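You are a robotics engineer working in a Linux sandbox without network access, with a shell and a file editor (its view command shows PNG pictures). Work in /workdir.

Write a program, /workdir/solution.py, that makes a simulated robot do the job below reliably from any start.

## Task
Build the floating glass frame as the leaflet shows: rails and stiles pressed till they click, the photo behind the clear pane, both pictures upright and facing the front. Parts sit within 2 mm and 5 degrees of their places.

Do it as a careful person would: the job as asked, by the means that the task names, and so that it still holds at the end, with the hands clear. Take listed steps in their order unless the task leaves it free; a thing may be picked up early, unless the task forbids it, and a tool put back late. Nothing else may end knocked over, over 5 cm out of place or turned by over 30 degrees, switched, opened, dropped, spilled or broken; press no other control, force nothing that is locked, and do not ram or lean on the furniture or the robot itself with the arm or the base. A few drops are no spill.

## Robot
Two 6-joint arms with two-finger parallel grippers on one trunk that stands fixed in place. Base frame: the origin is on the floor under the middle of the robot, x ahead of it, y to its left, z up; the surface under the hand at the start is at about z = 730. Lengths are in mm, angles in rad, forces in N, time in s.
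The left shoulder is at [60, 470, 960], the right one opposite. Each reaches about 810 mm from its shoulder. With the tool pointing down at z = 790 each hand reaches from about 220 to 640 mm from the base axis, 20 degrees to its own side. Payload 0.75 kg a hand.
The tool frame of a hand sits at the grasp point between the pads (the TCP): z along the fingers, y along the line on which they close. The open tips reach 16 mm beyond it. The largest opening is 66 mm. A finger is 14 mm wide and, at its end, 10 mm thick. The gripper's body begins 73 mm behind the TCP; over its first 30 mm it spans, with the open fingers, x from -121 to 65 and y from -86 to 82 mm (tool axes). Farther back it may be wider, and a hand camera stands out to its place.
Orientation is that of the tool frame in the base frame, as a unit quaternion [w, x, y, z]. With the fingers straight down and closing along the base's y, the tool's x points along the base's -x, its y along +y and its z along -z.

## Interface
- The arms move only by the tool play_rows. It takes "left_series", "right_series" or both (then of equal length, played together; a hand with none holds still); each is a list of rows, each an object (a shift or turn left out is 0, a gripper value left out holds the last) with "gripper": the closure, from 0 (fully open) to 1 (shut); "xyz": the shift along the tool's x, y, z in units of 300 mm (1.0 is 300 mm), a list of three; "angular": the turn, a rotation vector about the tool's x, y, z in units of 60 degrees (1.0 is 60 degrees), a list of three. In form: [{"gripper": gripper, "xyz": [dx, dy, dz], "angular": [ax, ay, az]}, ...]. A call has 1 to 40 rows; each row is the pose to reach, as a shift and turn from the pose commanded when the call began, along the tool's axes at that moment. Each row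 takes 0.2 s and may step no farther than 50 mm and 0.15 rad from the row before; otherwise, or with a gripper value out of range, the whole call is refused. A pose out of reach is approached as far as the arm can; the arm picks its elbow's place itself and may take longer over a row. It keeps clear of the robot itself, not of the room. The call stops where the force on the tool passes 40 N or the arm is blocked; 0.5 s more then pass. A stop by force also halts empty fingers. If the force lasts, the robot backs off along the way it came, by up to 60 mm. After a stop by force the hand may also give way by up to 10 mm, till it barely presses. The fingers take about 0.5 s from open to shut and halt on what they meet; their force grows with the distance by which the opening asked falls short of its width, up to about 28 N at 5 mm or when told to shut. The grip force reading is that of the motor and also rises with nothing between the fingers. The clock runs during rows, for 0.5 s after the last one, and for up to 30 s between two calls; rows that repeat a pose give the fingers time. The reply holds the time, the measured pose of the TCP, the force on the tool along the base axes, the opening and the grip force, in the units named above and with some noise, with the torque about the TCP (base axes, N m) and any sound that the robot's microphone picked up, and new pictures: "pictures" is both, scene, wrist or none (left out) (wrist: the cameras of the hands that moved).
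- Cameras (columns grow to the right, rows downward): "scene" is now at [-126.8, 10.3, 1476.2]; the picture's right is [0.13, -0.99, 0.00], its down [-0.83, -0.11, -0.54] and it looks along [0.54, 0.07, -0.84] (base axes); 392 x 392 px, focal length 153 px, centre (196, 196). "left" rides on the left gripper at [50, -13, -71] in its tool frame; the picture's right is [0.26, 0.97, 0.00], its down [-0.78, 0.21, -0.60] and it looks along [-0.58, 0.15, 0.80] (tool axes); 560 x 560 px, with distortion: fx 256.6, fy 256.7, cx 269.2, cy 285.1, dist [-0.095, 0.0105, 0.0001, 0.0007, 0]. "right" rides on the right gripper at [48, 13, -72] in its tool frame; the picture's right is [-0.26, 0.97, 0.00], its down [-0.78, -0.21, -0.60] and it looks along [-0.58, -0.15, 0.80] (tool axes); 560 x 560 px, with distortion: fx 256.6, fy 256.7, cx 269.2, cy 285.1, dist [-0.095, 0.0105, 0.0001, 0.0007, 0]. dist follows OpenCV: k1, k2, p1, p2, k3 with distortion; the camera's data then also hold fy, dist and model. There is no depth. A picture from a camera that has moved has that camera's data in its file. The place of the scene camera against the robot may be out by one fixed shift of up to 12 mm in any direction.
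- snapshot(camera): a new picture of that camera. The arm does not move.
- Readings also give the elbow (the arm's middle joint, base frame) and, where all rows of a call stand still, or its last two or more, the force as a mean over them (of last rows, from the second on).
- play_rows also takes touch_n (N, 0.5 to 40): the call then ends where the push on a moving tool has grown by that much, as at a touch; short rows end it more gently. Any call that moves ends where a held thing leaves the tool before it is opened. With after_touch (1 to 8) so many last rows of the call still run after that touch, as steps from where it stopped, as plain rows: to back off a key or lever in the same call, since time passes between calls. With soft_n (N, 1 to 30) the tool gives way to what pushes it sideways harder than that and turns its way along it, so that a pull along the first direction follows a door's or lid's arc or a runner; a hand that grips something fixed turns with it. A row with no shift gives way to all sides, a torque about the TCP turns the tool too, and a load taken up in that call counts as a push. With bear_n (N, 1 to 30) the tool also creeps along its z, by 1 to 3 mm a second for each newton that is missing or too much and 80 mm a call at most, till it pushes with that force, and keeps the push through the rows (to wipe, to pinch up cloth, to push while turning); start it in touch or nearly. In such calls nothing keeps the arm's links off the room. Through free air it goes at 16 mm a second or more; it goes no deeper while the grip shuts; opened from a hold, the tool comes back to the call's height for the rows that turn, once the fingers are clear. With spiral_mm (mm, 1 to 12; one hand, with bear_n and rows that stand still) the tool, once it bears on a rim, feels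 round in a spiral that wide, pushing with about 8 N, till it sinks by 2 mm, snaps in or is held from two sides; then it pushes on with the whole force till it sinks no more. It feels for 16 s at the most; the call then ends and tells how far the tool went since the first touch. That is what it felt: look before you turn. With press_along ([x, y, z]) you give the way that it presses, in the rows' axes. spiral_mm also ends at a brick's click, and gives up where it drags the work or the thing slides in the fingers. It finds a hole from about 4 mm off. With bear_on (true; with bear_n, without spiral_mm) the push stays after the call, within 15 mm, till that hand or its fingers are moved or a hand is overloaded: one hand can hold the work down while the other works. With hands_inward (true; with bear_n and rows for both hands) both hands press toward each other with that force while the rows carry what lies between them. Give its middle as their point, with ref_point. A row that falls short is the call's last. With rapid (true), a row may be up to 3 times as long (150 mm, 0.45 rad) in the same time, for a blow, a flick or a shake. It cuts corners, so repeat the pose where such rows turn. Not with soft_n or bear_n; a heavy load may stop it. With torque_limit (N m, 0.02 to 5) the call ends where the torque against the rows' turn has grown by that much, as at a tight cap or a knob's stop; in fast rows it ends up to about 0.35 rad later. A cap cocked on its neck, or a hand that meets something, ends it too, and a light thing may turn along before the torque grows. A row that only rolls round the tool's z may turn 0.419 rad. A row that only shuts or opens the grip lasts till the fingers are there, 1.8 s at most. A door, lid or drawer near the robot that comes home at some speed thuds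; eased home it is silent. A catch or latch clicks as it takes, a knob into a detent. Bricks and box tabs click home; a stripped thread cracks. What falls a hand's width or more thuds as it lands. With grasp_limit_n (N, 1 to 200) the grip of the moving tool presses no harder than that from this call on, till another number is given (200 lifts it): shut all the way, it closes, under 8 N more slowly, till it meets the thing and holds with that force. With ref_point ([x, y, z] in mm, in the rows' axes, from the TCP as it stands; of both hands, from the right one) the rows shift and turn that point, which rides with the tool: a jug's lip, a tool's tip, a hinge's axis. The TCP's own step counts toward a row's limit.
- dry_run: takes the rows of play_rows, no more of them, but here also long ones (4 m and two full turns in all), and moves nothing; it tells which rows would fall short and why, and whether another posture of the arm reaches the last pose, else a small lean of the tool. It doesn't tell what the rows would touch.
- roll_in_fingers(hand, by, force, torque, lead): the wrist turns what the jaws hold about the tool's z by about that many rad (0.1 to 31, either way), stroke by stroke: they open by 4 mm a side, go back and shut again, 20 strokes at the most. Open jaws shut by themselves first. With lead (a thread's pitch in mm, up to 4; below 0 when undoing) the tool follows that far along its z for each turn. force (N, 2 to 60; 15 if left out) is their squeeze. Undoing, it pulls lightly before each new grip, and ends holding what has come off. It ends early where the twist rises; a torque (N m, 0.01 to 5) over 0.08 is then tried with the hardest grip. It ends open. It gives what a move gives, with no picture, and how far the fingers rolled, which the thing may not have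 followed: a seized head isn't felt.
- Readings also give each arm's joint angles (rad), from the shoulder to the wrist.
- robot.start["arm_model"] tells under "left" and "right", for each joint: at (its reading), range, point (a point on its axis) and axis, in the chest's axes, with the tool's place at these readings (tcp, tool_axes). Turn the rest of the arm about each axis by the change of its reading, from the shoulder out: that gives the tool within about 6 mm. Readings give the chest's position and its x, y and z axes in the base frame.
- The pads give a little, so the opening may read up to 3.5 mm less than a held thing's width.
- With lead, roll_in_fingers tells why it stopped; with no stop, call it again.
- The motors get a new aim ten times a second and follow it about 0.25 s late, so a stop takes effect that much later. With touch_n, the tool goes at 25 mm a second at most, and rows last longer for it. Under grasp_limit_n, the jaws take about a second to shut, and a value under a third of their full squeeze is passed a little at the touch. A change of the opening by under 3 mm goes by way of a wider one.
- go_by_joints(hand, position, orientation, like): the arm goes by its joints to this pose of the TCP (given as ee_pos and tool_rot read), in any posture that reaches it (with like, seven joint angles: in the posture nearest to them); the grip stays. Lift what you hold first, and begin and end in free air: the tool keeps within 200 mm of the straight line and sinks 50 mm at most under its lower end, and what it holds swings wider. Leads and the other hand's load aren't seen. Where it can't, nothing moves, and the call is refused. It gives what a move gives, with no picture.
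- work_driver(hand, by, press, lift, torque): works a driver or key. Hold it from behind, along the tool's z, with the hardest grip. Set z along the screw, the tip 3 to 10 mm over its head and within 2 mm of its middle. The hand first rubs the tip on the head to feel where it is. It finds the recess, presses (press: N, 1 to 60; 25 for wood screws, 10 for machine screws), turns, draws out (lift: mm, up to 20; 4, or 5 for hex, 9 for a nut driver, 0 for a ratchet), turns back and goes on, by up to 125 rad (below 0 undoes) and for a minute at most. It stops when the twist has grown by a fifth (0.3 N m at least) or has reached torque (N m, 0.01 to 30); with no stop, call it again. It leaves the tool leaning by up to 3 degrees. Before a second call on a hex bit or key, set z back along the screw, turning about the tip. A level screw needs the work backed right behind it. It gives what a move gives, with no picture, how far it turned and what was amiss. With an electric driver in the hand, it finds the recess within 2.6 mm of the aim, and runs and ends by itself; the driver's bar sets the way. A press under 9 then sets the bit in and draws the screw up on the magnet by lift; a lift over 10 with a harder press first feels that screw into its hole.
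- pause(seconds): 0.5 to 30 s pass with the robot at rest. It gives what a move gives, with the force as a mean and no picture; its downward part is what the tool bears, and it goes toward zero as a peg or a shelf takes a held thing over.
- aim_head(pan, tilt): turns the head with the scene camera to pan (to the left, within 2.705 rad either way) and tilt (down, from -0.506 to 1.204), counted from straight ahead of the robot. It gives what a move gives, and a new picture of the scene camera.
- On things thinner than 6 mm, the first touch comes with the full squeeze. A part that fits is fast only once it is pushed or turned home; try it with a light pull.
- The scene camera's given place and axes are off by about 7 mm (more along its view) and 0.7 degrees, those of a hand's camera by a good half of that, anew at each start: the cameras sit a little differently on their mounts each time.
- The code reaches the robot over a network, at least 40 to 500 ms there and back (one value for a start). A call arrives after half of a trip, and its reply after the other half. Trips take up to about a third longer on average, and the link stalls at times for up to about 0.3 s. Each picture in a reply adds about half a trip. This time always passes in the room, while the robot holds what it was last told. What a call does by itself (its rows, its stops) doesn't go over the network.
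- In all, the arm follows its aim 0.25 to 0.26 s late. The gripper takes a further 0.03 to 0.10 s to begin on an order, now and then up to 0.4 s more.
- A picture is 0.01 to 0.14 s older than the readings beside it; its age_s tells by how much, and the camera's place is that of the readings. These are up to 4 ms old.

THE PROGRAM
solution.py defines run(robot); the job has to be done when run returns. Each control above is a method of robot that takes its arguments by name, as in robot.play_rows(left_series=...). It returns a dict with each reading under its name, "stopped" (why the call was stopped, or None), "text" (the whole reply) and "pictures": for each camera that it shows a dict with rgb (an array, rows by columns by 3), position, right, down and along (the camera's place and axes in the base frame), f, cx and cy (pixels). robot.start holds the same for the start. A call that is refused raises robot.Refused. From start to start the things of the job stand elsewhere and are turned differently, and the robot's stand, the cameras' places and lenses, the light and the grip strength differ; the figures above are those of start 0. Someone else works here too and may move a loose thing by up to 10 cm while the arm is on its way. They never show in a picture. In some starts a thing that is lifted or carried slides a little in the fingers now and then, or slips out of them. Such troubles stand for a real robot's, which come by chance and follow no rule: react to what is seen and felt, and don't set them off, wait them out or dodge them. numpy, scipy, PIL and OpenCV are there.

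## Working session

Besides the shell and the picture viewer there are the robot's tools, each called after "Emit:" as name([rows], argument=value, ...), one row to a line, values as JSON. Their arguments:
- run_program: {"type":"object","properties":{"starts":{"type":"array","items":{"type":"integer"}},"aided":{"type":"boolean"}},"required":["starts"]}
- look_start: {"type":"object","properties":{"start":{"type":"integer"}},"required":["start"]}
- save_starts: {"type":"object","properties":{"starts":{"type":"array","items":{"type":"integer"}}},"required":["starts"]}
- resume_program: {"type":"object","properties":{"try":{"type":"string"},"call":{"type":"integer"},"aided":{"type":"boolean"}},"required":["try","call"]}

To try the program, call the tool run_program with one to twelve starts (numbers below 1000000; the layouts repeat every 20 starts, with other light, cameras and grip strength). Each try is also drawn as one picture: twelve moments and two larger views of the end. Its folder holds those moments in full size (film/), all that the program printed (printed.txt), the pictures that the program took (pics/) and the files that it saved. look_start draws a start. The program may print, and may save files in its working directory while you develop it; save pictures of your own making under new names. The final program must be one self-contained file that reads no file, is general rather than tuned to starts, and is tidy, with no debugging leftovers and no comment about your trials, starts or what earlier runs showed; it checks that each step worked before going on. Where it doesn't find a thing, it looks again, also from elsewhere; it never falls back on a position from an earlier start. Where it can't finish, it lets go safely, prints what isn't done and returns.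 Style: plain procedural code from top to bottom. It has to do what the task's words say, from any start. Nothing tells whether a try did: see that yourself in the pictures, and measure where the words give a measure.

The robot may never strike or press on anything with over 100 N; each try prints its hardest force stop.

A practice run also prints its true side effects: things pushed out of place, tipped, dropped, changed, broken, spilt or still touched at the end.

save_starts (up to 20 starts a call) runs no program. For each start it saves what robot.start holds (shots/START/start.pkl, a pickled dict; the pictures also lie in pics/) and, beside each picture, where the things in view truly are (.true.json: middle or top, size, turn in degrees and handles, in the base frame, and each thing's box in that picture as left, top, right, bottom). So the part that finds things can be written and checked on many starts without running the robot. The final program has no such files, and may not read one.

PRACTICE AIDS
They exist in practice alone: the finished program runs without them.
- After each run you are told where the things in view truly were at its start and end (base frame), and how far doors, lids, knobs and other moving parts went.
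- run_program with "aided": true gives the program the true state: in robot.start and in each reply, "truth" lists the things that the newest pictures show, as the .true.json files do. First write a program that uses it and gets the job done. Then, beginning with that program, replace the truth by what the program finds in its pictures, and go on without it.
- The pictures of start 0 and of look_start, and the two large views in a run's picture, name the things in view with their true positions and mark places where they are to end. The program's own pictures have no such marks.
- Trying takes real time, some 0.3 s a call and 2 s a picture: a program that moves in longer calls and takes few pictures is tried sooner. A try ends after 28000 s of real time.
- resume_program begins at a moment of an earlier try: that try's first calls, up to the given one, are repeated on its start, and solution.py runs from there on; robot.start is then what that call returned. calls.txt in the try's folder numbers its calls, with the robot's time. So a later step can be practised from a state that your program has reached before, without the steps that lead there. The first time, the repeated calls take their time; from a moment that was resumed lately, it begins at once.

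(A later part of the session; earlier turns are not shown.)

```bash
cd /workdir && cat src/1geo.py src/2shapes.py
```

```text
"""Builds the floating glass frame with two arms.

Every part is found by fitting its shape to the edges in the hand cameras' pictures. The same fits teach the program
how far each arm truly is from its readings. One hand carries a part while the other hand's camera watches it.
Lengths are in mm; poses are 4 x 4 matrices in a frame that is tied to the plinth and lies near the base frame."""
import functools
import itertools

import cv2
import numpy as np
from scipy.spatial.transform import Rotation

# ---------------------------------------------------------------- poses

X, Y, Z = np.eye(3)
HANDS = ("left", "right")
OTHER = {"left": "right", "right": "left"}
RNG = np.random.default_rng(0)


def pose(p=(0, 0, 0), R=None):
    T = np.eye(4)
    T[:3, 3] = p
    if R is not None:
        T[:3, :3] = R
    return T


def shift(x=0.0, y=0.0, z=0.0):
    return pose((x, y, z))


def from_twist(d):
    return pose(d[:3], cv2.Rodrigues(np.array(d[3:], float))[0])


def twist(T):
    return np.r_[T[:3, 3], Rotation.from_matrix(T[:3, :3]).as_rotvec()]


def turn(axis, degrees):
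    return pose(R=cv2.Rodrigues(np.radians(degrees) * axis)[0])


def inv(T):
    return pose(-T[:3, :3].T @ T[:3, 3], T[:3, :3].T)


def apply(T, points):
    return np.asarray(points, float) @ T[:3, :3].T + T[:3, 3]


def unit(v):
    return v / np.maximum(np.linalg.norm(v, axis=-1, keepdims=True), 1e-9)


def apart(A, B):
    """Distance (mm) and angle (degrees) between two poses."""
    cosine = (np.sum(A[:3, :3] * B[:3, :3]) - 1) / 2
    return np.linalg.norm(A[:3, 3] - B[:3, 3]), np.degrees(np.arccos(np.clip(cosine, -1, 1)))


def aim(azimuth, tilt, roll=0.0):
    """Tool orientation: straight down, leaned by tilt toward azimuth, rolled about its own axis."""
    return turn(Z, azimuth) @ turn(Y, 180 - tilt) @ turn(Z, roll)


def levelled(T, like):
    """The second pose, slid and turned on the table to where the first one is."""
    D = T @ inv(like)
    return pose([*T[:2, 3], like[2, 3]]) @ turn(Z, np.degrees(np.arctan2(D[1, 0], D[0, 0]))) @ pose(R=like[:3, :3])


def spread(mm, degrees, T=np.eye(4)):
    """Covariance of the pose T, in its own axes, from deviations along and about the world's axes."""
    axes = np.kron(np.eye(2), T[:3, :3])
    return axes.T @ np.diag(np.r_[np.ones(3) * mm, np.radians(np.ones(3) * degrees)] ** 2 + 1e-10) @ axes


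# ---------------------------------------------------------------- shapes

UNKNOWN, BOARD, WALNUT, BLACK, PALE, WHITE, GLASS, STAND, HOLLOW, PRINT, HAND = range(11)
COLOURS = np.log([[135, 118, 100], [205, 175, 125], [125, 75, 55], [42, 42, 46], [215, 170, 105], [215, 212, 205],
                  [110, 165, 145], [150, 105, 70], [18, 14, 12], [130, 95, 60], [35, 35, 35]])
FAINT = np.zeros((len(COLOURS),) * 2, bool)    # pairs of materials whose common edge often does not show
FAINT[[BLACK, PALE, PALE, WHITE, GLASS], [HOLLOW, BOARD, UNKNOWN, UNKNOWN, UNKNOWN]] = True
CORNER_PAIRS = [(a, b) for a in range(8) for b in range(a) if bin(a ^ b).count("1") == 1]
FACES = np.array([(0, 1, 3), (4, 7, 5), (0, 5, 1), (2, 3, 7), (0, 2, 6), (1, 7, 3)])


def box(x0, x1, y0, y1, z0, z1):
    return np.array(list(itertools.product((x0, x1), (y0, y1), (z0, z1))), float)


def wedge(z0, rect0, z1, rect1):
    """Corners of a solid that runs from one rectangle (x0, x1, y0, y1) to another."""
    corners = box(*rect0, z0, z1)
    corners[1::2] = box(*rect1, z0, z1)[1::2]
    return corners


def cut(blocks, hole):
    """The boxes that remain when a box is taken out of some boxes."""
    rest = []
    for block in blocks:
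        lo, hi = block[0].copy(), block[7].copy()
        if (hole[0] >= hi).any() or (hole[7] <= lo).any():
            rest.append(block)
            continue
        for k in range(3):
            for end, limit, other in ((lo, hole[0, k], hi), (hi, hole[7, k], lo)):
                if lo[k] < limit < hi[k]:
                    far = other.copy()
                    far[k] = limit
                    rest.append(box(*np.sort([end, far], axis=0).T.ravel()))
                    end[k] = limit
    return rest


def planes_of(solids):
    """The six outward planes (normal, offset) of each solid."""
    solids = np.array(solids)
    a, b, c = (solids[:, FACES[:, k]] for k in range(3))
    normals = unit(np.cross(b - a, c - a))
    normals *= np.sign(np.sum(normals * (a - solids.mean(1, keepdims=True)), axis=2, keepdims=True))
    return np.concatenate([normals, np.sum(normals * a, axis=2, keepdims=True)], axis=2)


def shape(solids, holes=(), pins=(), pitch=3.0, bulk=None):
    """A rigid thing: solids as (corners, material), box holes in the first solid, round pins along z.

    bulk lists the solids to keep clear of, where they differ from what is seen."""
    main = [solids[0][0]]
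    for hole in holes:
        main = cut(main, hole)
    rods = [(box(x - .85 * r, x + .85 * r, y - .85 * r, y + .85 * r, z0, z1), PALE) for x, y, z0, z1, r in pins]
    blocks = [(corners, solids[0][1]) for corners in main] + list(solids[1:]) + rods
    outlined = [corners for corners, material in solids if material not in (HAND, STAND)] + list(holes)
    lines = [(c[a], c[b], 0.0) for c in outlined for a, b in CORNER_PAIRS]
    lines += [(np.array([x, y, z0]), np.array([x, y, z1]), side * r) for x, y, z0, z1, r in pins for side in (-1, 1)]
    samples = [np.zeros((0, 8))]
    for k, (a, b, radius) in enumerate(lines):
        length = np.linalg.norm(b - a)
        if length > 4:
            n = int(np.clip(length / pitch, 4, 40))
            samples.append(np.c_[np.linspace(a, b, n + 2)[1:-1], np.tile([*(b - a) / length, radius, k], (n, 1))])
    samples = np.vstack(samples)
    return {"planes": planes_of([c for c, _ in blocks]), "materials": np.array([m for _, m in blocks]),
            "hollow": solids[0][0][[0, 7]] if holes else None, "bulk": bulk or [c for c, _ in list(solids) + rods],
            "points": samples[:, :3], "tangents": samples[:, 3:6], "radii": samples[:, 6],
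            "lines": samples[:, 7].astype(int),
            "crosswise": np.abs(samples[:, 3 + np.ptp(solids[0][0] if bulk is None else bulk[0], axis=0).argmax()]) < .5}


def hand_solids(opening, grow=0.0):
    """The gripper in its tool frame: fingers, slider, wrist, camera and the housing opposite the camera."""
    sections = [(16 + grow, (-1, 9, 0, 1.5)), (-35, (-21, 19, 4, 25)), (-47, (-27, 27, 6, 28)), (-75, (-28, 27, 8, 29))]
    sections = [(z, np.add(rect, [-grow, grow, -grow, grow])) for z, rect in sections]
    fingers = [(wedge(*b, *a) + [0, opening / 2, 0]) * [1, side, 1]
               for side in (-1, 1) for a, b in zip(sections, sections[1:])]
    return fingers + [box(-32, 28, -90, 90, -109, -69), box(-50, 45, -45, 45, -235, -105),
                      box(24, 70, -40, 40, -125, -60), box(-126, -45, -32, 32, -150, -77)]


def finger_shape(side):
    return shape([(wedge(-28, (-16.4, 17.5, 3.85, 20.6), 16, (-1.2, 8.8, -.15, 1.25)) * [1, side, 1], BLACK),
                  (wedge(-60, (-34, 31, 4, 32), -24, (-23, 20, 2, 25)) * [1, side, 1], HAND)], pitch=1.5)


# ---------------------------------------------------------------- the kit

BOARD_TOP, PLINTH_HEIGHT, POCKET_DEPTH, SLOT_DEPTH = 739, 20, 7, 14
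RAIL_HEIGHT, STILE_LENGTH, GROOVE_DEPTH, TENON_LENGTH, DOWEL_LENGTH, PANE_HEIGHT = 24, 137, 5, 12, 10, 146
STANDS = {"photo pane": (19.7, 240), "clear pane": (94.7, 300), "backdrop": (115, -255)}    # on the parts board
RIMS = [(box(-1.5, 1.5, -52.5, 52.5, PANE_HEIGHT - .1, PANE_HEIGHT), GLASS),
        (box(-1.5, 1.5, -52.5, 52.5, 0, .1), GLASS),
        (box(-1.5, 1.5, -52.5, -52.4, 0, PANE_HEIGHT), GLASS), (box(-1.5, 1.5, 52.4, 52.5, 0, PANE_HEIGHT), GLASS)]
PANE = [box(-1.5, 1.5, -52.5, 52.5, 0, PANE_HEIGHT)]
STILE = shape([(box(-14, 14, -9, 9, 0, STILE_LENGTH), BLACK), (box(-7.8, 7.8, -3.8, 3.8, -TENON_LENGTH, 0), PALE)],
              [box(-3.5, 3.5, 4, 9, 0, STILE_LENGTH), box(-3.5, 3.5, -9, -4, 0, STILE_LENGTH)],
              [(0, 0, STILE_LENGTH, STILE_LENGTH + DOWEL_LENGTH, 3)])
SHAPES = {
    "board": shape([(box(-175, 175, -400, 400, -9, 0), BOARD)] +
                   [(box(x - 14, x + 14, y - 38, y + 38, 0, 22), STAND) for x, y in STANDS.values()], pitch=12),
    "plinth": shape([(box(-55, 55, -110, 110, -PLINTH_HEIGHT, 0), WALNUT)],
                    [box(-40.5, -11.5, -66.5, 66.5, -POCKET_DEPTH, 0), box(33.2, 39.2, -91, 91, -SLOT_DEPTH, 0)]),
    "bottom rail": shape([(box(-14, 14, -66, 66, 0, RAIL_HEIGHT), BLACK)],
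                         [box(-3.5, 3.5, -52.8, 52.8, RAIL_HEIGHT - GROOVE_DEPTH, RAIL_HEIGHT),
                          box(-8.4, 8.4, 52.8, 61.4, 11, RAIL_HEIGHT), box(-8.4, 8.4, -61.4, -52.8, 11, RAIL_HEIGHT)]),
    "first stile": STILE,
    "second stile": STILE,
    "photo pane": shape(RIMS + [(box(-1.7, -1.3, -32, 32, 25, 121), WHITE),
                                (box(-1.75, -1.7, -29.5, 29.5, 27.5, 118.5), PRINT)], bulk=PANE),
    "clear pane": shape(RIMS, bulk=PANE),
    "top rail": shape([(box(-14, 14, -66, 66, 0, 16), BLACK)]),
    "backdrop": shape([(box(-2.5, 2.5, -90, 90, 0, 215), WHITE), (box(-2.55, -2.5, -73, 73, 22, 201), PRINT)], pitch=5),
}
POCKET = shift(-26, 0, -POCKET_DEPTH)
PLACES = {    # on the plinth
    "bottom rail": POCKET,
    "first stile": POCKET @ shift(0, 57, RAIL_HEIGHT),
    "second stile": POCKET @ shift(0, -57, RAIL_HEIGHT),
    "photo pane": POCKET @ shift(1.75, 0, RAIL_HEIGHT - GROOVE_DEPTH),
    "clear pane": POCKET @ shift(-1.75, 0, RAIL_HEIGHT - GROOVE_DEPTH),
    "top rail": POCKET @ shift(0, 0, RAIL_HEIGHT + STILE_LENGTH),
    "backdrop": shift(36.2, 0, -SLOT_DEPTH),
}
STILES, RAILS = ("first stile", "second stile"), ("bottom rail", "top rail")
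PANES = ("photo pane", "clear pane")
END_FOR_END = shift(z=STILE_LENGTH) @ turn(Y, 180)
STILE_LIES = [shift(z=z) @ turn(Z, yaw) @ turn(Y, -90) @ turn(Z, roll) @ shift(z=-STILE_LENGTH / 2)
              for z, roll in ((14, 0), (9, 90)) for yaw in (90, -90)]    # on a narrow or a wide face, along y
```

```bash
cd /workdir && cat src/4arm.py
```

```text
# ---------------------------------------------------------------- the arms: geometry and what is learnt of it

SHOULDERS = {"left": shift(60, 470, 960), "right": shift(60, -470, 960)}
LINKS = [(2, 0, 0), (1, 0, 0), (1, 60, 300), (2, 0, 300), (1, 0, 0), (2, 0, 0)]    # axis, offset along x and z
UPPER_ARM, FOREARM, TOOL = np.hypot(60, 300), 300, shift(z=199.8)
LOWEST, HIGHEST = np.array([-1.9, -1.3, .42, -2.85, .28, -2.85]), np.array([1.9, 1.12, 2.75, 2.85, 2.05, 2.85])
RESTING = {"left": np.array([-.15, -.45, 1.9, 0, 1.5, 0]), "right": np.array([.15, -.45, 1.9, 0, 1.5, 0])}
STIFFNESS = np.array([150, 230, 280, 70, 90, 8])    # of the joints, in N m a radian
WORK_CENTRE = shift(500, 0, 760)
# How an arm may differ from its readings: joint offsets, bending under its weight, joint errors that change on the
# way, the pose of its stand against the plinth, and the pose of the tool on the wrist.
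WANDER = np.radians([.1, .12, .15, .3, .3, .3])
ARM_DOUBT = np.r_[np.radians([.7, .7, .9, 2, 2, 3]), np.radians([0, .3, .5, 1.5, 1.5, 0]), WANDER,
                  12, 12, 4, np.radians([.1, .1, 1.2]), 3, 3, 3, np.radians([1, 1, 1])] + 1e-6
ARM, THING = {}, {}


def frames(geometry, q):
    """The frames of the six joints and of the tool."""
    T, poses = geometry[0], []
    for (axis, x, z), c, s in zip(LINKS, np.cos(q), np.sin(q)):
        T = T @ np.array([[c, -s, 0, x], [s, c, 0, 0], [0, 0, 1, z], [0, 0, 0, 1]] if axis == 2 else
                         [[c, 0, s, x], [0, 1, 0, 0], [-s, 0, c, z], [0, 0, 0, 1]])
        poses.append(T)
    return poses + [T @ geometry[1]]


def angles(geometry, T):
    """The joint angles that put the tool at T, or as near to it as the arm reaches."""
    T = inv(geometry[0]) @ T @ inv(geometry[1])
    x, y, z = T[:3, 3]
    reach = min(np.sqrt(x * x + y * y + z * z), UPPER_ARM + FOREARM - .01)
    upper, lower = (np.arccos(np.clip((a * a + reach * reach - b * b) / (2 * a * reach), -1, 1))
                    for a, b in ((UPPER_ARM, FOREARM), (FOREARM, UPPER_ARM)))
    heading, lean = np.arctan2(y, x), np.arctan2(np.hypot(x, y), z)
    M = (turn(Z, np.degrees(heading)) @ turn(Y, np.degrees(lean + lower))).T @ T
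    shoulder = lean - upper - np.arctan2(60, 300)
    return np.array([heading, shoulder, lean + lower - shoulder, np.arctan2(M[1, 2], M[0, 2]),
                     np.arccos(np.clip(M[2, 2], -1, 1)), np.arctan2(M[2, 1], -M[2, 0])])


def nominal(hand):
    return SHOULDERS[hand], TOOL


def learnt(hand, errors):
    return WORK_CENTRE @ from_twist(errors[18:24]) @ inv(WORK_CENTRE) @ SHOULDERS[hand], TOOL @ from_twist(errors[24:])


def bend(hand, q, errors):
    """True joint angles less those that are read."""
    joints = frames(nominal(hand), q)
    weight = apply(joints[-1], [0, 0, -110])
    load = [np.cross(weight - T[:3, 3], -Z) @ T[:3, axis] / 300 for T, (axis, _, _) in zip(joints, LINKS)]
    return errors[:6] + errors[6:12] * load + errors[12:18]


def as_read(hand, q):
    read = q
    for _ in range(3):
        read = q - bend(hand, read, ARM[hand]["errors"])
    return read


def true_tool(hand, errors):
    read = ARM[hand]["read"]
    return frames(learnt(hand, errors), read + bend(hand, read, errors))[-1]


def tool(hand):
    return ARM[hand]["tool"]["T"]


def posture(hand, T, leeway=0.0):
    """True joint angles for a tool pose, or None where it is not well within reach."""
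    q = angles(ARM[hand]["geometry"], T)
    return q if (q > LOWEST - leeway).all() and (q < HIGHEST + leeway).all() else None


def take_reading(hand, T=None):
    """Bring an arm's true posture up to date, with a newly read tool pose if there is one."""
    arm = ARM[hand]
    if T is not None:
        read = angles(nominal(hand), T)
        keep = np.exp(-np.abs(read - arm.get("read", read)).sum() / 1.5)
        fade = np.r_[np.ones(12), np.full(6, keep), np.ones(12)]
        arm["read"], arm["errors"], arm["doubt"] = read, arm["errors"] * fade, arm["doubt"] * np.outer(fade, fade)
        arm["doubt"][12:18, 12:18] += np.diag(WANDER ** 2) * (1 - keep ** 2)
    arm["geometry"] = learnt(hand, arm["errors"])
    arm["q"] = arm["read"] + bend(hand, arm["read"], arm["errors"])
    arm["tool"]["T"] = frames(arm["geometry"], arm["q"])[-1]


def predict_tool(hand):
    """Give the tool's node the covariance that the arm's errors imply; return their effect on the tool."""
    arm = ARM[hand]
    arm["doubt"] += np.diag(np.r_[np.zeros(12), WANDER * .15, .1, .1, .05, 0, 0, 2e-4, np.zeros(6)] ** 2)
    back = inv(tool(hand))
    effect = np.stack([twist(back @ true_tool(hand, arm["errors"] + 1e-4 * e)) / 1e-4 for e in np.eye(30)], axis=1)
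    arm["tool"]["cov"] = effect @ arm["doubt"] @ effect.T + spread(.02, .01)
    return effect, arm["tool"]["cov"]


def learn_arm(hand, effect, prior):
    """Kalman step: take over into the arm's errors what the pictures made of the tool's node."""
    arm = ARM[hand]
    gain = arm["doubt"] @ effect.T @ np.linalg.inv(prior)
    for _ in range(3):
        arm["errors"] = arm["errors"] + gain @ twist(inv(true_tool(hand, arm["errors"])) @ tool(hand))
    arm["doubt"] = arm["doubt"] - gain @ (prior - arm["tool"]["cov"]) @ gain.T
    take_reading(hand)


# ---------------------------------------------------------------- keeping clear of things


def body(solids):
    """Solids made ready for distance queries: their planes, and points along their edges."""
    ends = np.array(solids)[:, CORNER_PAIRS].reshape(-1, 2, 3)
    counts = np.minimum(np.linalg.norm(ends[:, 0] - ends[:, 1], axis=1) // 14, 14).astype(int) + 2
    edge = np.repeat(np.arange(len(ends)), counts)
    share = (np.arange(len(edge)) - (np.cumsum(counts) - counts)[edge]) / (counts[edge] - 1)
    points = ends[edge, 0] + share[:, None] * (ends[edge, 1] - ends[edge, 0])
    return planes_of(solids).transpose(1, 0, 2).astype(np.float32), np.unique(points, axis=0)


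def distance(points, planes):
    """A lower bound on the least distance between some points and some solids."""
    if not len(points):
        return np.inf
    return float((planes[..., :3] @ points.T.astype(np.float32) - planes[..., 3:]).max(0).min())


def held(hand):
    return [name for name, thing in THING.items() if thing["parent"] is ARM[hand]["tool"]]


def holder(name):
    return next((hand for hand in HANDS if name in held(hand)), None)


def bulk(name, T=None):
    return [apply(where(THING[name]) if T is None else T, solid) for solid in SHAPES[name]["bulk"]]


def carried(hand):
    """The hand and what it holds, in the tool's frame."""
    return hand_solids(ARM[hand]["opening"]) + [s for name in held(hand) for s in bulk(name, THING[name]["T"])]


def arm_solids(hand, q):
    joints = frames(ARM[hand]["geometry"], q)
    return [apply(joints[1], box(-45, 105, -45, 45, 0, 345)), apply(joints[2], box(-45, 45, -45, 45, 0, 335))] + \
           [apply(joints[-1], solid) for solid in carried(hand)]


def surroundings(without=()):
    """The robot's own stand, the table, the leaflet, whatever lies beside the board, and the things not in a hand."""
    solids = [box(-400, 190, -650, 650, 0, 836), box(-260, -100, -70, 70, 0, 1600)]
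    solids += [apply(T, box(-190, 70, -70, 70, -130, 45)) for T in SHOULDERS.values()]
    solids.append(box(0, 1500, -1500, 1500, 0, BOARD_TOP - 9))
    if "board" in THING:
        beyond = [box(250, 900, -1500, 1500, -9, 275), box(50, 900, -1500, -450, -9, 45)]
        solids += [apply(where(THING["board"]), solid) for solid in beyond]
    return solids + [s for name in THING if name not in [*without, *held("left"), *held("right")] for s in bulk(name)]


def obstacles(hand, without=(), extra=()):
    return body(surroundings(without) + arm_solids(OTHER[hand], ARM[OTHER[hand]]["q"]) + list(extra))


def clearance(hand, q, mover, world):
    """The least distance between the world and the arm with the mover on its wrist."""
    joints = frames(ARM[hand]["geometry"], q)
    near = apply(inv(joints[-1]), world[1])
    forearm = joints[2][:3, 3] + np.outer(np.arange(7) * 50, joints[2][:3, 2])
    return min(distance(apply(joints[-1], mover[1]), world[0]), distance(forearm, world[0]) - 50,
               distance(near[np.sum(near * near, axis=1) < 290 ** 2], mover[0]))


def way_length(a, b):
    return float(np.linalg.norm((a - b) * [550, 550, 400, 170, 230, 140]))


def route(hand, goal, margin=30):
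    """A short way of postures to the goal that gains room as it leaves either end; None if there is none."""
    arm = ARM[hand]
    mover, world = body(carried(hand)), obstacles(hand)
    stops = [arm["q"], goal]
    room = [clearance(hand, q, mover, world) for q in stops]
    for q in stops[:2] * 40:
        T = frames(arm["geometry"], q)[-1]
        out = shift(*RNG.normal([-15, 0, 70], [35, 35, 55])) @ T @ shift(z=-RNG.uniform(0, 70))
        stops.append(posture(hand, out) if RNG.random() < .7 else
                     np.clip((stops[0] + goal) / 2 + RNG.normal([0, -.3, 0, 0, .1, 0], .35), LOWEST, HIGHEST))
    stops = [q for q in stops if q is not None]
    known = {}

    def is_free(leg):
        if leg not in known:
            a, b = stops[leg[0]], stops[leg[1]]
            samples = np.linspace(a, b, int(way_length(a, b) / 22) + 2)[1:]
            known[leg] = all(clearance(hand, q, mover, world) >=
                             min(margin, *(r - 3 + .1 * way_length(q, end) for r, end in zip(room, stops)))
                             for q in samples[RNG.permutation(len(samples))])
        return known[leg]

    length = np.array([[way_length(a, b) for b in stops] for a in stops])
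    ways = [(0, *via, 1) for n in range(3) for via in itertools.permutations(range(2, len(stops)), n)]
    for way in sorted(ways, key=lambda w: sum(length[leg] + 30 for leg in zip(w, w[1:]))):
        legs = list(zip(way, way[1:]))
        if all(known.get(leg, True) for leg in legs) and all(map(is_free, legs[::2] + legs[1::2])):
            return [stops[k] for k in way]
    return None


# ---------------------------------------------------------------- moving

ROBOT = {}


class Trouble(Exception):
    """A step did not work out."""


class Missing(Trouble):
    """A thing is not where it was thought to be."""

    def __init__(self, name, what):
        super().__init__(f"the {name} {what}")
        self.name = name


def call(control, **arguments):
    """Use one of the robot's controls and take its readings."""
    try:
        reply = getattr(ROBOT["robot"], control)(**arguments)
    except ROBOT["robot"].Refused as refusal:
        raise Trouble(f"the robot refused: {refusal}") from refusal
    note_readings(reply)
    for line in reply["text"].splitlines():
        if line.startswith("heard"):
            ROBOT["clicks"] += line.count("snap") + line.count("click") - line.count("pop")
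    return reply


def check_hold():
    """Notice a part that has left the fingers."""
    for hand, arm in ARM.items():
        for name in held(hand):
            if arm["opening"] < arm["width"] / 2:
                THING[name].update(T=where(THING[name]), parent=None)
                set_grip(hand, arm["width"] + 4)
                raise Missing(name, "has slipped out of the fingers")


def note_readings(reply):
    for hand in HANDS:
        if hand + "_ee_pos" in reply:
            w, x, y, z = reply[hand + "_tool_rot"]
            take_reading(hand, pose(reply[hand + "_ee_pos"], Rotation.from_quat([x, y, z, w]).as_matrix()))
            ARM[hand]["opening"] = reply[hand + "_opening"]


def lead(hand, read, side):
    """How far the command must lie beyond a posture, against sag and friction, when the joints turn to this side."""
    reach = np.hypot(*(frames(nominal(hand), read)[-1] - SHOULDERS[hand])[:2, 3])
    return np.radians([0, (290 - reach) / 370, .3, 0, -.15, 0] + side * [.1, .5 + reach / 880, .21, .13, .1, .16])


def send(hand, commands):
    """Command the arm to postures, one a row. Returns whether it could follow them all."""
    arm = ARM[hand]
    poses = [frames(nominal(hand), arm["command"])[-1]]
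    for a, b in zip([arm["command"], *commands], commands):
        mm, degrees = apart(poses[-1], frames(nominal(hand), b)[-1])
        parts = int(max(mm / 46, degrees / 7.8, np.abs(b - a).max() / .25)) + 1
        poses += [frames(nominal(hand), q)[-1] for q in np.linspace(a, b, parts + 1)[1:]]
    for first in range(0, len(poses) - 1, 40):
        steps = [twist(inv(poses[first]) @ T) for T in poses[first + 1:first + 41]]
        rows = [{"xyz": (d[:3] / 300).tolist(), "angular": (d[3:] / (np.pi / 3)).tolist()} for d in steps]
        reply = call("play_rows", **{hand + "_series": rows})
        followed = not reply["stopped"] and "out of reach" not in reply["text"]
        arm["command"] = commands[-1] if followed else arm["read"] + lead(hand, arm["read"], np.zeros(6))
        check_hold()
        if reply["stopped"] and "left the tool" not in reply["stopped"]:
            raise Trouble(f"the {hand} arm was stopped: {reply['stopped']}")
        if not followed:
            return False
    return True


def play(hand, postures, touching=False):
    """Lead the arm through true postures, one a row. The joints end unstrained, so that they do not creep."""
    arm = ARM[hand]
    commands, last, side = [], arm["read"], arm["side"]
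    for read in [as_read(hand, q) for q in postures]:
        turning = np.abs(read - last) > np.radians([.03, .04, .05, .12, .12, .12])
        side, last = np.where(turning, np.sign(read - last), side), np.where(turning, read, last)
        commands.append(read + lead(hand, read, side))
    arm["side"] = .4 * np.sign(side)
    commands += [commands[-1], read + lead(hand, read, arm["side"])]
    if send(hand, commands) and not touching:    # what the arm missed by is made up for from now on
        arm["command"] = arm["read"] + lead(hand, arm["read"], arm["side"])


def bear(hand, steps, spot, jiggle=0.0):
    """Push through a spot of the tool's frame, in steps of (tool pose, force), one a row.

    The soft joints are strained so as to give just that force. Jiggling frees those that hardly turn of their friction."""
    geometry, commands = ARM[hand]["geometry"], []
    path = [ARM[hand]["q"]] * 2 + [angles(geometry, T) for T, _ in steps]
    for k, (T, force) in enumerate(steps):
        q, turning = path[k + 2], path[k + 2] - path[k]
        torque = np.array([np.cross(apply(T, spot) - J[:3, 3], force) @ J[:3, axis] / 1000
                           for J, (axis, _, _) in zip(frames(geometry, q), LINKS)])
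        side = np.sign(angles(geometry, shift(z=-1) @ T) - q)
        side = jiggle * RNG.choice([-1, 1], 6) if jiggle and k < len(steps) - 2 else side
        side = np.where(np.abs(turning) > np.radians(.25), np.sign(turning), side)
        read = as_read(hand, q)
        commands.append(read + lead(hand, read, side) + torque / STIFFNESS)
    ARM[hand]["side"] = .4 * side
    send(hand, commands)


def ease_off(hand):
    """Take the strain out of an arm where it stands."""
    read = ARM[hand]["read"]
    send(hand, list(np.linspace(ARM[hand]["command"], read + lead(hand, read, ARM[hand]["side"]), 4)[1:]))


def paced(hand, stops, pace):
    """Postures along a way, a row apart, that start and end slowly."""
    fine = np.vstack([np.linspace(a, b, 10, endpoint=False) for a, b in zip(stops, stops[1:])] + [stops[-1]])
    poses = [frames(ARM[hand]["geometry"], q)[-1] for q in fine]
    cost = np.cumsum([0] + [np.max(np.divide(apart(a, b), [pace, pace / 6])) + 1e-6 for a, b in zip(poses, poses[1:])])
    t = np.linspace(0, 1, int(1.2 * cost[-1]) + 3)[1:]
    at = (t - .25 * np.sin(2 * np.pi * t) / (2 * np.pi)) * cost[-1]
    return np.stack([np.interp(at, cost, joint) for joint in fine.T], axis=1)


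def make_way(hand, postures):
    """Take the other arm aside if it is empty and near where this one is to go."""
    other = OTHER[hand]
    coming = body([solid for q in postures for solid in arm_solids(hand, q)])
    if not held(other) and clearance(other, ARM[other]["q"], body(carried(other)), coming) < 45:
        travel(other, RESTING[other])


def travel(hand, goal):
    """Go to a posture through free air."""
    stops = route(hand, goal)
    if stops is None and goal is not RESTING[hand] and not held(OTHER[hand]):
        travel(OTHER[hand], RESTING[OTHER[hand]])
    stops = stops or route(hand, goal) or route(hand, goal, 12)
    if stops is None:
        raise Trouble(f"the {hand} arm finds no free way")
    play(hand, paced(hand, stops, 34 if held(hand) else 42))
    if way_length(ARM[hand]["q"], goal) > 60:
        raise Trouble(f"the {hand} arm does not get where it should")


def glide(hand, goal, pace=12.0, touching=False):
    """Take the tool along a straight line, by pace mm a row."""
    start = tool(hand)
    d = twist(inv(start) @ goal)
    rows = int(np.max(np.divide(apart(start, goal), [pace, pace / 4]))) + 1
    play(hand, [angles(ARM[hand]["geometry"], start @ from_twist(d * (k + 1) / rows)) for k in range(rows)], touching)


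def settle(hand, goal, within, tries=4):
    """Correct the tool in free air till it is within so many mm of a pose along that pose's axes."""
    for _ in range(tries):
        if (np.abs((inv(goal) @ tool(hand))[:3, 3]) > within).any():
            glide(hand, goal)


def set_grip(hand, opening):
    call("play_rows", **{hand + "_series": [{"gripper": float(np.clip(1 - opening / 66, 0, 1))}]})
```

```bash
cd /workdir && cat src/6act.py src/8main.py
```

```text
# ---------------------------------------------------------------- how the parts go in

SUPPORTS = {**dict.fromkeys(STILES, ("bottom rail",)), **dict.fromkeys((*PANES, "top rail"), STILES)}
# How far above its place a part first meets its seat, and where the fingers must let go of it.
ENTRY = {"bottom rail": POCKET_DEPTH, "top rail": DOWEL_LENGTH, "backdrop": SLOT_DEPTH,
         **dict.fromkeys(STILES, TENON_LENGTH), **dict.fromkeys(PANES, STILE_LENGTH + GROOVE_DEPTH)}
RELEASE = {"clear pane": 23}
# A corner of the end with which a part enters its seat.
FOOT = {"bottom rail": (14, 66, 0), **dict.fromkeys(STILES, (7.8, 3.8, -TENON_LENGTH)),
        **dict.fromkeys(PANES, (1.5, 52.5, 0)), "top rail": (-3, 57, 0), "backdrop": (2.5, 90, 0)}
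# A part enters with one corner first. That corner is set in from the seat's walls along x and y (mm) while the part
# leans toward it (degrees). It dips so far (mm) before pushes along x, along y and down (N) slide it to the walls.
TACTICS = {
    "bottom rail": {"inset": (3, 4), "lean": (5, 1.2), "dip": 2, "push": (2.5, 2.5, 2)},
    **dict.fromkeys(STILES, {"inset": (2.5, 2), "lean": (6, 9), "dip": 1, "push": (2.2, 2, 2)}),
    "photo pane": {"inset": (1.75, 2.5), "lean": (0, 8), "dip": 5, "push": (0, 1.2, 0)},
    "clear pane": {"inset": (8, 9), "lean": (0, 11), "dip": 5, "push": (.8, 1.2, 0)},
    "top rail": {"inset": (2, 0), "lean": (-10, 0), "dip": -.5, "push": (2, 0, 2)},
    "backdrop": {"inset": (0, 4), "lean": (0, 4), "dip": 5, "push": (0, 1.5, 0)},
}
LAST_LEAN = .18    # the share of the lean that is left when all corners are in


def leading_corner(hand, name):
    """The signs along x and y of the corner that goes in first. An arm draws a part more gently than it pushes."""
    return np.array([1 if name in PANES else -1, 1 if hand == "left" else -1])


def over(hand, name, goal, height, inset=0.0, lean=0.0):
    """A part's pose with its leading corner over a goal on the plinth, with shares of the inset and of the lean."""
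    corner, tactics = leading_corner(hand, name), TACTICS[name]
    pivot = pose(goal[:3, 3] + np.multiply(FOOT[name], [*corner, 1]))
    about_y, about_x = lean * corner * tactics["lean"] * [1, -1]
    leaning = pivot @ turn(Y, about_y) @ turn(X, about_x) @ inv(pivot)
    return where(THING["plinth"]) @ shift(*-corner * tactics["inset"] * inset, height) @ leaning @ goal


# ---------------------------------------------------------------- choosing grips

PAD = shift(4, 0, 10)    # where the fingers touch, in the tool's frame
SPARE = 18               # how much wider than a part the fingers open around it


def grips(name):
    """The ways to hold a part: what speaks against each, the tool's pose in the part's frame, and the width held."""
    if name in STILES:
        ways = [(abs(z - 28) / 12 + abs(tilt - 60) / 30, shift(z=z) @ aim(azimuth, tilt), 28 if azimuth % 180 else 18)
                for z in (24, 34, 50, 70, 100) for tilt in (55, 65, 75, 90) for azimuth in (0, 90, 180, 270)]
    elif name in RAILS:
        ways = [(abs(y) / 12 + tilt / 40, shift(0, y, 10 if name == "top rail" else 17) @ aim(azimuth, tilt), 28)
                for y in (0, -10, 10, -25, 25, -42, 42, -55, 55) for tilt in (0, 8, 15, 22, 30, 40, 48)
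                for azimuth in (90, -90)]
    else:
        thick, half, top = SHAPES[name]["bulk"][0][7] * [2, 1, 1]
        ways = [(abs(y) / 25 + tilt / 60 + (depth < 10) / 2, shift(0, y, top - depth) @ aim(azimuth, tilt), thick)
                for y in np.linspace(-.75, .75, 7) * half for tilt in (0, 20, 35, 48, 60, 72) for azimuth in (90, -90)
                for depth in {"clear pane": [5], "photo pane": [5, 12], "backdrop": [12]}[name]]
        if name == "backdrop":
            ways += [(3.5, shift(0, -side * (half - 10), z) @ aim(90 * side, tilt), thick)
                     for z in (110, 150, 190) for tilt in (60, 75, 90) for side in (1, -1)]
    return [(cost, G @ turn(Z, roll) @ inv(PAD), width) for cost, G, width in ways for roll in (0, 180)]


def scene_with(name, T, extra=()):
    """The obstacles for a hand at a part that stands at T."""
    return body(surroundings([name]) + bulk(name, T) + list(extra))


def seat_scene(name):
    """The obstacles for a hand that fits a part."""
    return body(surroundings(PANES if name in PANES else [name]))


@functools.lru_cache(maxsize=None)
def hand_bodies(opening):
    solids = hand_solids(opening)
    return body(solids[:6]), body(solids[6:])


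def awkwardness(hand, poses, width, world, strict=True):
    """What speaks against taking a hand with open fingers through some tool poses; inf if it cannot be."""
    postures = []
    for T in poses:
        postures.append(posture(hand, T, 0 if strict else .1))
        if postures[-1] is None:
            return np.inf
    fingers, palm = hand_bodies(round(width + SPARE))
    room = min(min(4 * clearance(hand, q, fingers, world), clearance(hand, q, palm, world)) for q in postures[1:])
    margins = np.minimum(postures - LOWEST, HIGHEST - postures).min(0)
    strain = np.maximum([.15, .15, .35, .15, .25, .15] - margins, 0).max()
    return np.inf if room < (5 if strict else -3) else max(20 - room, 0) / 8 + 7 * strain


def taking(hand, grip, T, world):
    """The awkwardness of taking or leaving a part at T."""
    _, G, width = grip
    return awkwardness(hand, [shift(z=35) @ T @ G, T @ G, T @ G @ shift(z=-35)], width, world)


def fitting(hand, name, grip, world, strict=True):
    """The awkwardness of fitting a part with a grip, and the goal on the plinth that suits the grip best."""
    (_, G, width), options = grip, []
    for goal in [PLACES[name], PLACES[name] @ turn(Z, 180)][:1 if name in ("photo pane", "backdrop") else 2]:
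        entering, leaving = over(hand, name, goal, ENTRY[name], 1, 1), over(hand, name, goal, RELEASE.get(name, 0))
        upright = over(hand, name, goal, ENTRY[name] - 6)
        poses = [shift(z=24) @ entering @ G, entering @ G, upright @ G, leaving @ G, leaving @ G @ shift(z=-35)]
        options.append((awkwardness(hand, poses, width, world, strict), goal))
    return min(options, key=lambda option: option[0])


def plan(name):
    """The hand and the grip to take a part with, and where to bring it for another grip if that is needed.

    After setbacks, chance has a say, so that another grip gets its turn."""
    giver, T = holder(name), where(THING[name])
    ways = [(hand, grip) for hand in HANDS if hand != giver for grip in grips(name)]
    here, there = scene_with(name, T, arm_solids(giver, ARM[giver]["q"]) if giver else ()), seat_scene(name)
    own = np.array([grip[0] for _, grip in ways]) + RNG.uniform(0, .7 * ROBOT["setbacks"], len(ways))
    to_take = np.array([taking(hand, grip, T, here) for hand, grip in ways])
    to_fit = own + [fitting(hand, name, grip, there)[0] for hand, grip in ways]
    best = int(np.argmin(to_take + to_fit))
    options = [(to_take[best] + to_fit[best], *ways[best], None)]
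    if options[0][0] > to_fit.min() + 3 and not giver:
        first = [k for k in np.argsort(to_take + .5 * own)[:12] if to_take[k] < np.inf]
        second = [k for k in np.argsort(to_fit)[:20] if to_fit[k] < np.inf]
        for stop in itertools.islice(meeting_spots(name) if name in STANDS else free_spots(name), 120):
            world = scene_with(name, stop)
            leaving, k = min(((to_take[k] + .5 * own[k] + taking(*ways[k], stop, world), k) for k in first),
                             default=(np.inf, 0))
            if leaving == np.inf:
                continue
            hand, grip = ways[k]
            if name in STANDS:
                world = scene_with(name, stop, arm_solids(hand, posture(hand, stop @ grip[1])))
            retaking = min((to_fit[j] + taking(*ways[j], stop, world) for j in second
                            if name not in STANDS or ways[j][0] != hand), default=np.inf)
            options.append((2 + .3 * leaving + retaking, hand, grip, stop))
    cost, hand, grip, stop = min(options, key=lambda option: option[0])
    if cost == np.inf:
        raise Trouble(f"no grip on the {name} leads to its place")
    return hand, grip, stop


def free_spots(name):
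    """Random poses in which a part would lie free on the board, on the face that it lies on."""
    board, T = where(THING["board"]), where(THING[name])
    middle = bulk(name)[0].mean(0) * [1, 1, 0]
    others = body([s for other in THING if other not in (name, "board") for s in bulk(other)] + bulk("board")[1:])[0]
    for _ in range(3000):
        spot = apply(board, [RNG.uniform(-150, 50), RNG.uniform(-330, 330), 0]) * [1, 1, 0]
        stop = pose(spot) @ turn(Z, RNG.uniform(-180, 180)) @ pose(-middle) @ T
        points = body(bulk(name, stop))[1]
        if (np.abs(apply(inv(board), points)[:, :2]) < [172, 390]).all() and distance(points, others) > 20:
            yield stop


def meeting_spots(name):
    """Random upright poses in free air in which a part may pass from one hand to the other."""
    others = body(surroundings([name]))[0]
    for _ in range(3000):
        stop = shift(*RNG.uniform([300, -100, 800], [520, 100, 1000])) @ turn(Z, RNG.uniform(-15, 15))
        if distance(body(bulk(name, stop))[1], others) > 50:
            yield stop


# ---------------------------------------------------------------- taking and leaving parts


def tool_for(name, T):
    """The tool's pose that puts a held part at T."""
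    return T @ inv(THING[name]["T"])


def reachable(hand, T):
    q = posture(hand, T, .1)
    if q is None:
        raise Trouble(f"the {hand} arm does not reach")
    return q


def take_hold(hand, name, G, width):
    """Close the fingers on a part, with the tool at G in the part's frame."""
    thing, eyes = THING[name], HANDS if holder(name) else [hand]
    set_grip(hand, width + SPARE)
    postures = [reachable(hand, where(thing) @ G @ shift(z=-back)) for back in (35, 0)]
    make_way(hand, postures)
    travel(hand, postures[0])
    loosen(name, 2, .5)
    if not shows(interpret(snapshots(eyes), [name])[name], .45 if name in STANDS else .6):
        raise Missing(name, "is not where it was")
    if name in STILES and right_way_round(ARM[hand]["view"], thing) < -.12:
        thing["T"] = thing["T"] @ END_FOR_END
        raise Trouble(f"the {name} lies the other way round")
    settle(hand, where(thing) @ G @ shift(z=-25), (4, 2, 4), 2)
    glide(hand, where(thing) @ G, 7)
    if look(eyes, [name]) or name in STANDS:    # a pane hardly shows edge on
        settle(hand, where(thing) @ G, (2, 1.2, 1.5))
        set_grip(hand, 0)
    if abs(ARM[hand]["opening"] + .8 - width) > min(3, width / 2):
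        draw_back(hand, width + SPARE)
        raise Missing(name, "is not between the fingers")
    ARM[hand]["width"] = ARM[hand]["opening"]
    thing.update(T=inv(tool(hand)) @ where(thing), parent=ARM[hand]["tool"], cov=spread(1.5, 2))


def pick(name, hand, grip, stop):
    """Take a part from where it lies or stands, or from the other hand, and lift it clear."""
    (_, G, width), thing, giver = grip, THING[name], holder(name)
    take_hold(hand, name, G, width)
    thing["stop"] = stop
    if giver:
        draw_back(giver, width + SPARE)
    else:
        thing["origin"] = where(thing)
        glide(hand, shift(z=35) @ tool(hand), 7)
    look_at_held(HANDS if giver else [hand], name)


def look_at_held(hands, name):
    """Find a held part in new pictures, even if it has slid between the fingers. Returns the counts of the fit."""
    thing, views = THING[name], snapshots(hands)
    for mm, degrees in ((0, 0), (3, 4), (6, 10)):
        thing["cov"] = thing["cov"] + spread((mm, 0, mm), (0, degrees, 0), thing["T"])
        counts = interpret(views, [name])
        if shows(counts[name]):
            return counts
    raise Trouble(f"the {name} does not show in the fingers")


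def draw_back(hand, opening):
    """Open the fingers and draw them back from a part, till they could shut or open wide without touching it."""
    set_grip(hand, opening)
    start, world = tool(hand), obstacles(hand)
    for back in range(35, 120, 20):
        if back > 35 and posture(hand, start @ shift(z=-back), .1) is None:
            return
        glide(hand, start @ shift(z=-back), 8)
        if min(clearance(hand, ARM[hand]["q"], hand_bodies(width)[0], world) for width in (0, 33, 66)) > 6:
            return


def put_down(hand, name, stop):
    """Set a part down on the board or into its stand."""
    postures = [reachable(hand, tool_for(name, shift(z=height) @ stop)) for height in (35, 0)]
    make_way(hand, postures)
    travel(hand, postures[0])
    look_at_held([hand], name)
    over = 23 if name in STANDS else 4
    glide(hand, tool_for(name, shift(z=over + 3) @ stop), 8)
    settle(hand, tool_for(name, shift(z=over) @ stop), (2, .6, 2) if name in STANDS else 2.5)
    glide(hand, tool_for(name, shift(z=-1) @ stop), 2, touching=True)
    THING[name] = in_stand(name, THING["board"]) if name in STANDS else node(stop, on_table(4, 2, stop), form=SHAPES[name])
    draw_back(hand, ARM[hand]["opening"] + SPARE)
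    look([hand], [name])


def fetch(name):
    """Get a part into a hand, in a grip that suits its place. Returns the hand."""
    for _ in range(5):
        hand = holder(name)
        if hand and THING[name]["stop"] is None:
            return hand
        if hand and name in STANDS:
            travel(hand, reachable(hand, tool_for(name, THING[name]["stop"])))
        elif hand:
            put_down(hand, name, THING[name]["stop"])
        pick(name, *plan(name))
    raise Trouble(f"the {name} does not get into a suitable grip")


# ---------------------------------------------------------------- the job


def find_again(name):
    """Look for a thing that is not where it was thought to be."""
    if name == "plinth":
        for hand in HANDS:
            travel(hand, RESTING[hand])
        find_plinth()
    elif name in RAILS + STILES:
        hints = [shift(*bulk(name)[0].mean(0)[:2], BOARD_TOP + 14)] if name in THING else []
        THING.pop(name, None)
        search_board(hints)
    elif not holder(name):
        thing = THING[name] = in_stand(name, THING["board"])
        for mm in (3, 8, 16):
            hand = min(HANDS, key=lambda h: apart(SHOULDERS[h], where(thing))[0])
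            overlook(hand, pose(bulk(name)[0].mean(0)))
            loosen(name, mm / 2, .5)
            thing["cov"] = thing["cov"] + spread((0, mm, 0), (0, 1.5, 0))
            if look([hand], [name]):
                thing["home"] = shift(y=thing["T"][1, 3] - thing["home"][1, 3]) @ thing["home"]
                return
        raise Trouble(f"the {name} is not to be found")


def install(name):
    """Fetch a part and fit it, starting afresh after whatever goes wrong."""
    missing = []
    for ROBOT["setbacks"] in range(8):
        try:
            for hand in HANDS if ROBOT["setbacks"] else ():
                ease_off(hand)
            while missing:
                find_again(missing[-1])
                missing.pop()
            return fit_in(fetch(name), name)
        except Trouble as trouble:
            print(f"{trouble}; trying again")
            if isinstance(trouble, Missing):
                missing.append(trouble.name)
            elif holder(name) and name in RAILS + STILES:
                THING[name]["stop"] = THING[name]["origin"]
    raise Trouble(f"the {name} could not be fitted")


def clear_hands():
    """Put back what a hand still holds, and take both hands away from the work."""
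    for hand in HANDS:
        try:
            for name in held(hand):
                put_down(hand, name, THING[name]["origin"])
            travel(hand, RESTING[hand])
        except Trouble as trouble:
            print(f"The {hand} hand stays where it is: {trouble}.")


def run(robot):
    to_do = list(PLACES)
    try:
        get_bearings(robot)
        while to_do:
            install(to_do[0])
            print(f"The {to_do.pop(0)} is in its place.")
    except Trouble as trouble:
        print(f"Giving up: {trouble}. Not fitted: {', '.join(to_do)}.")
    clear_hands()
```

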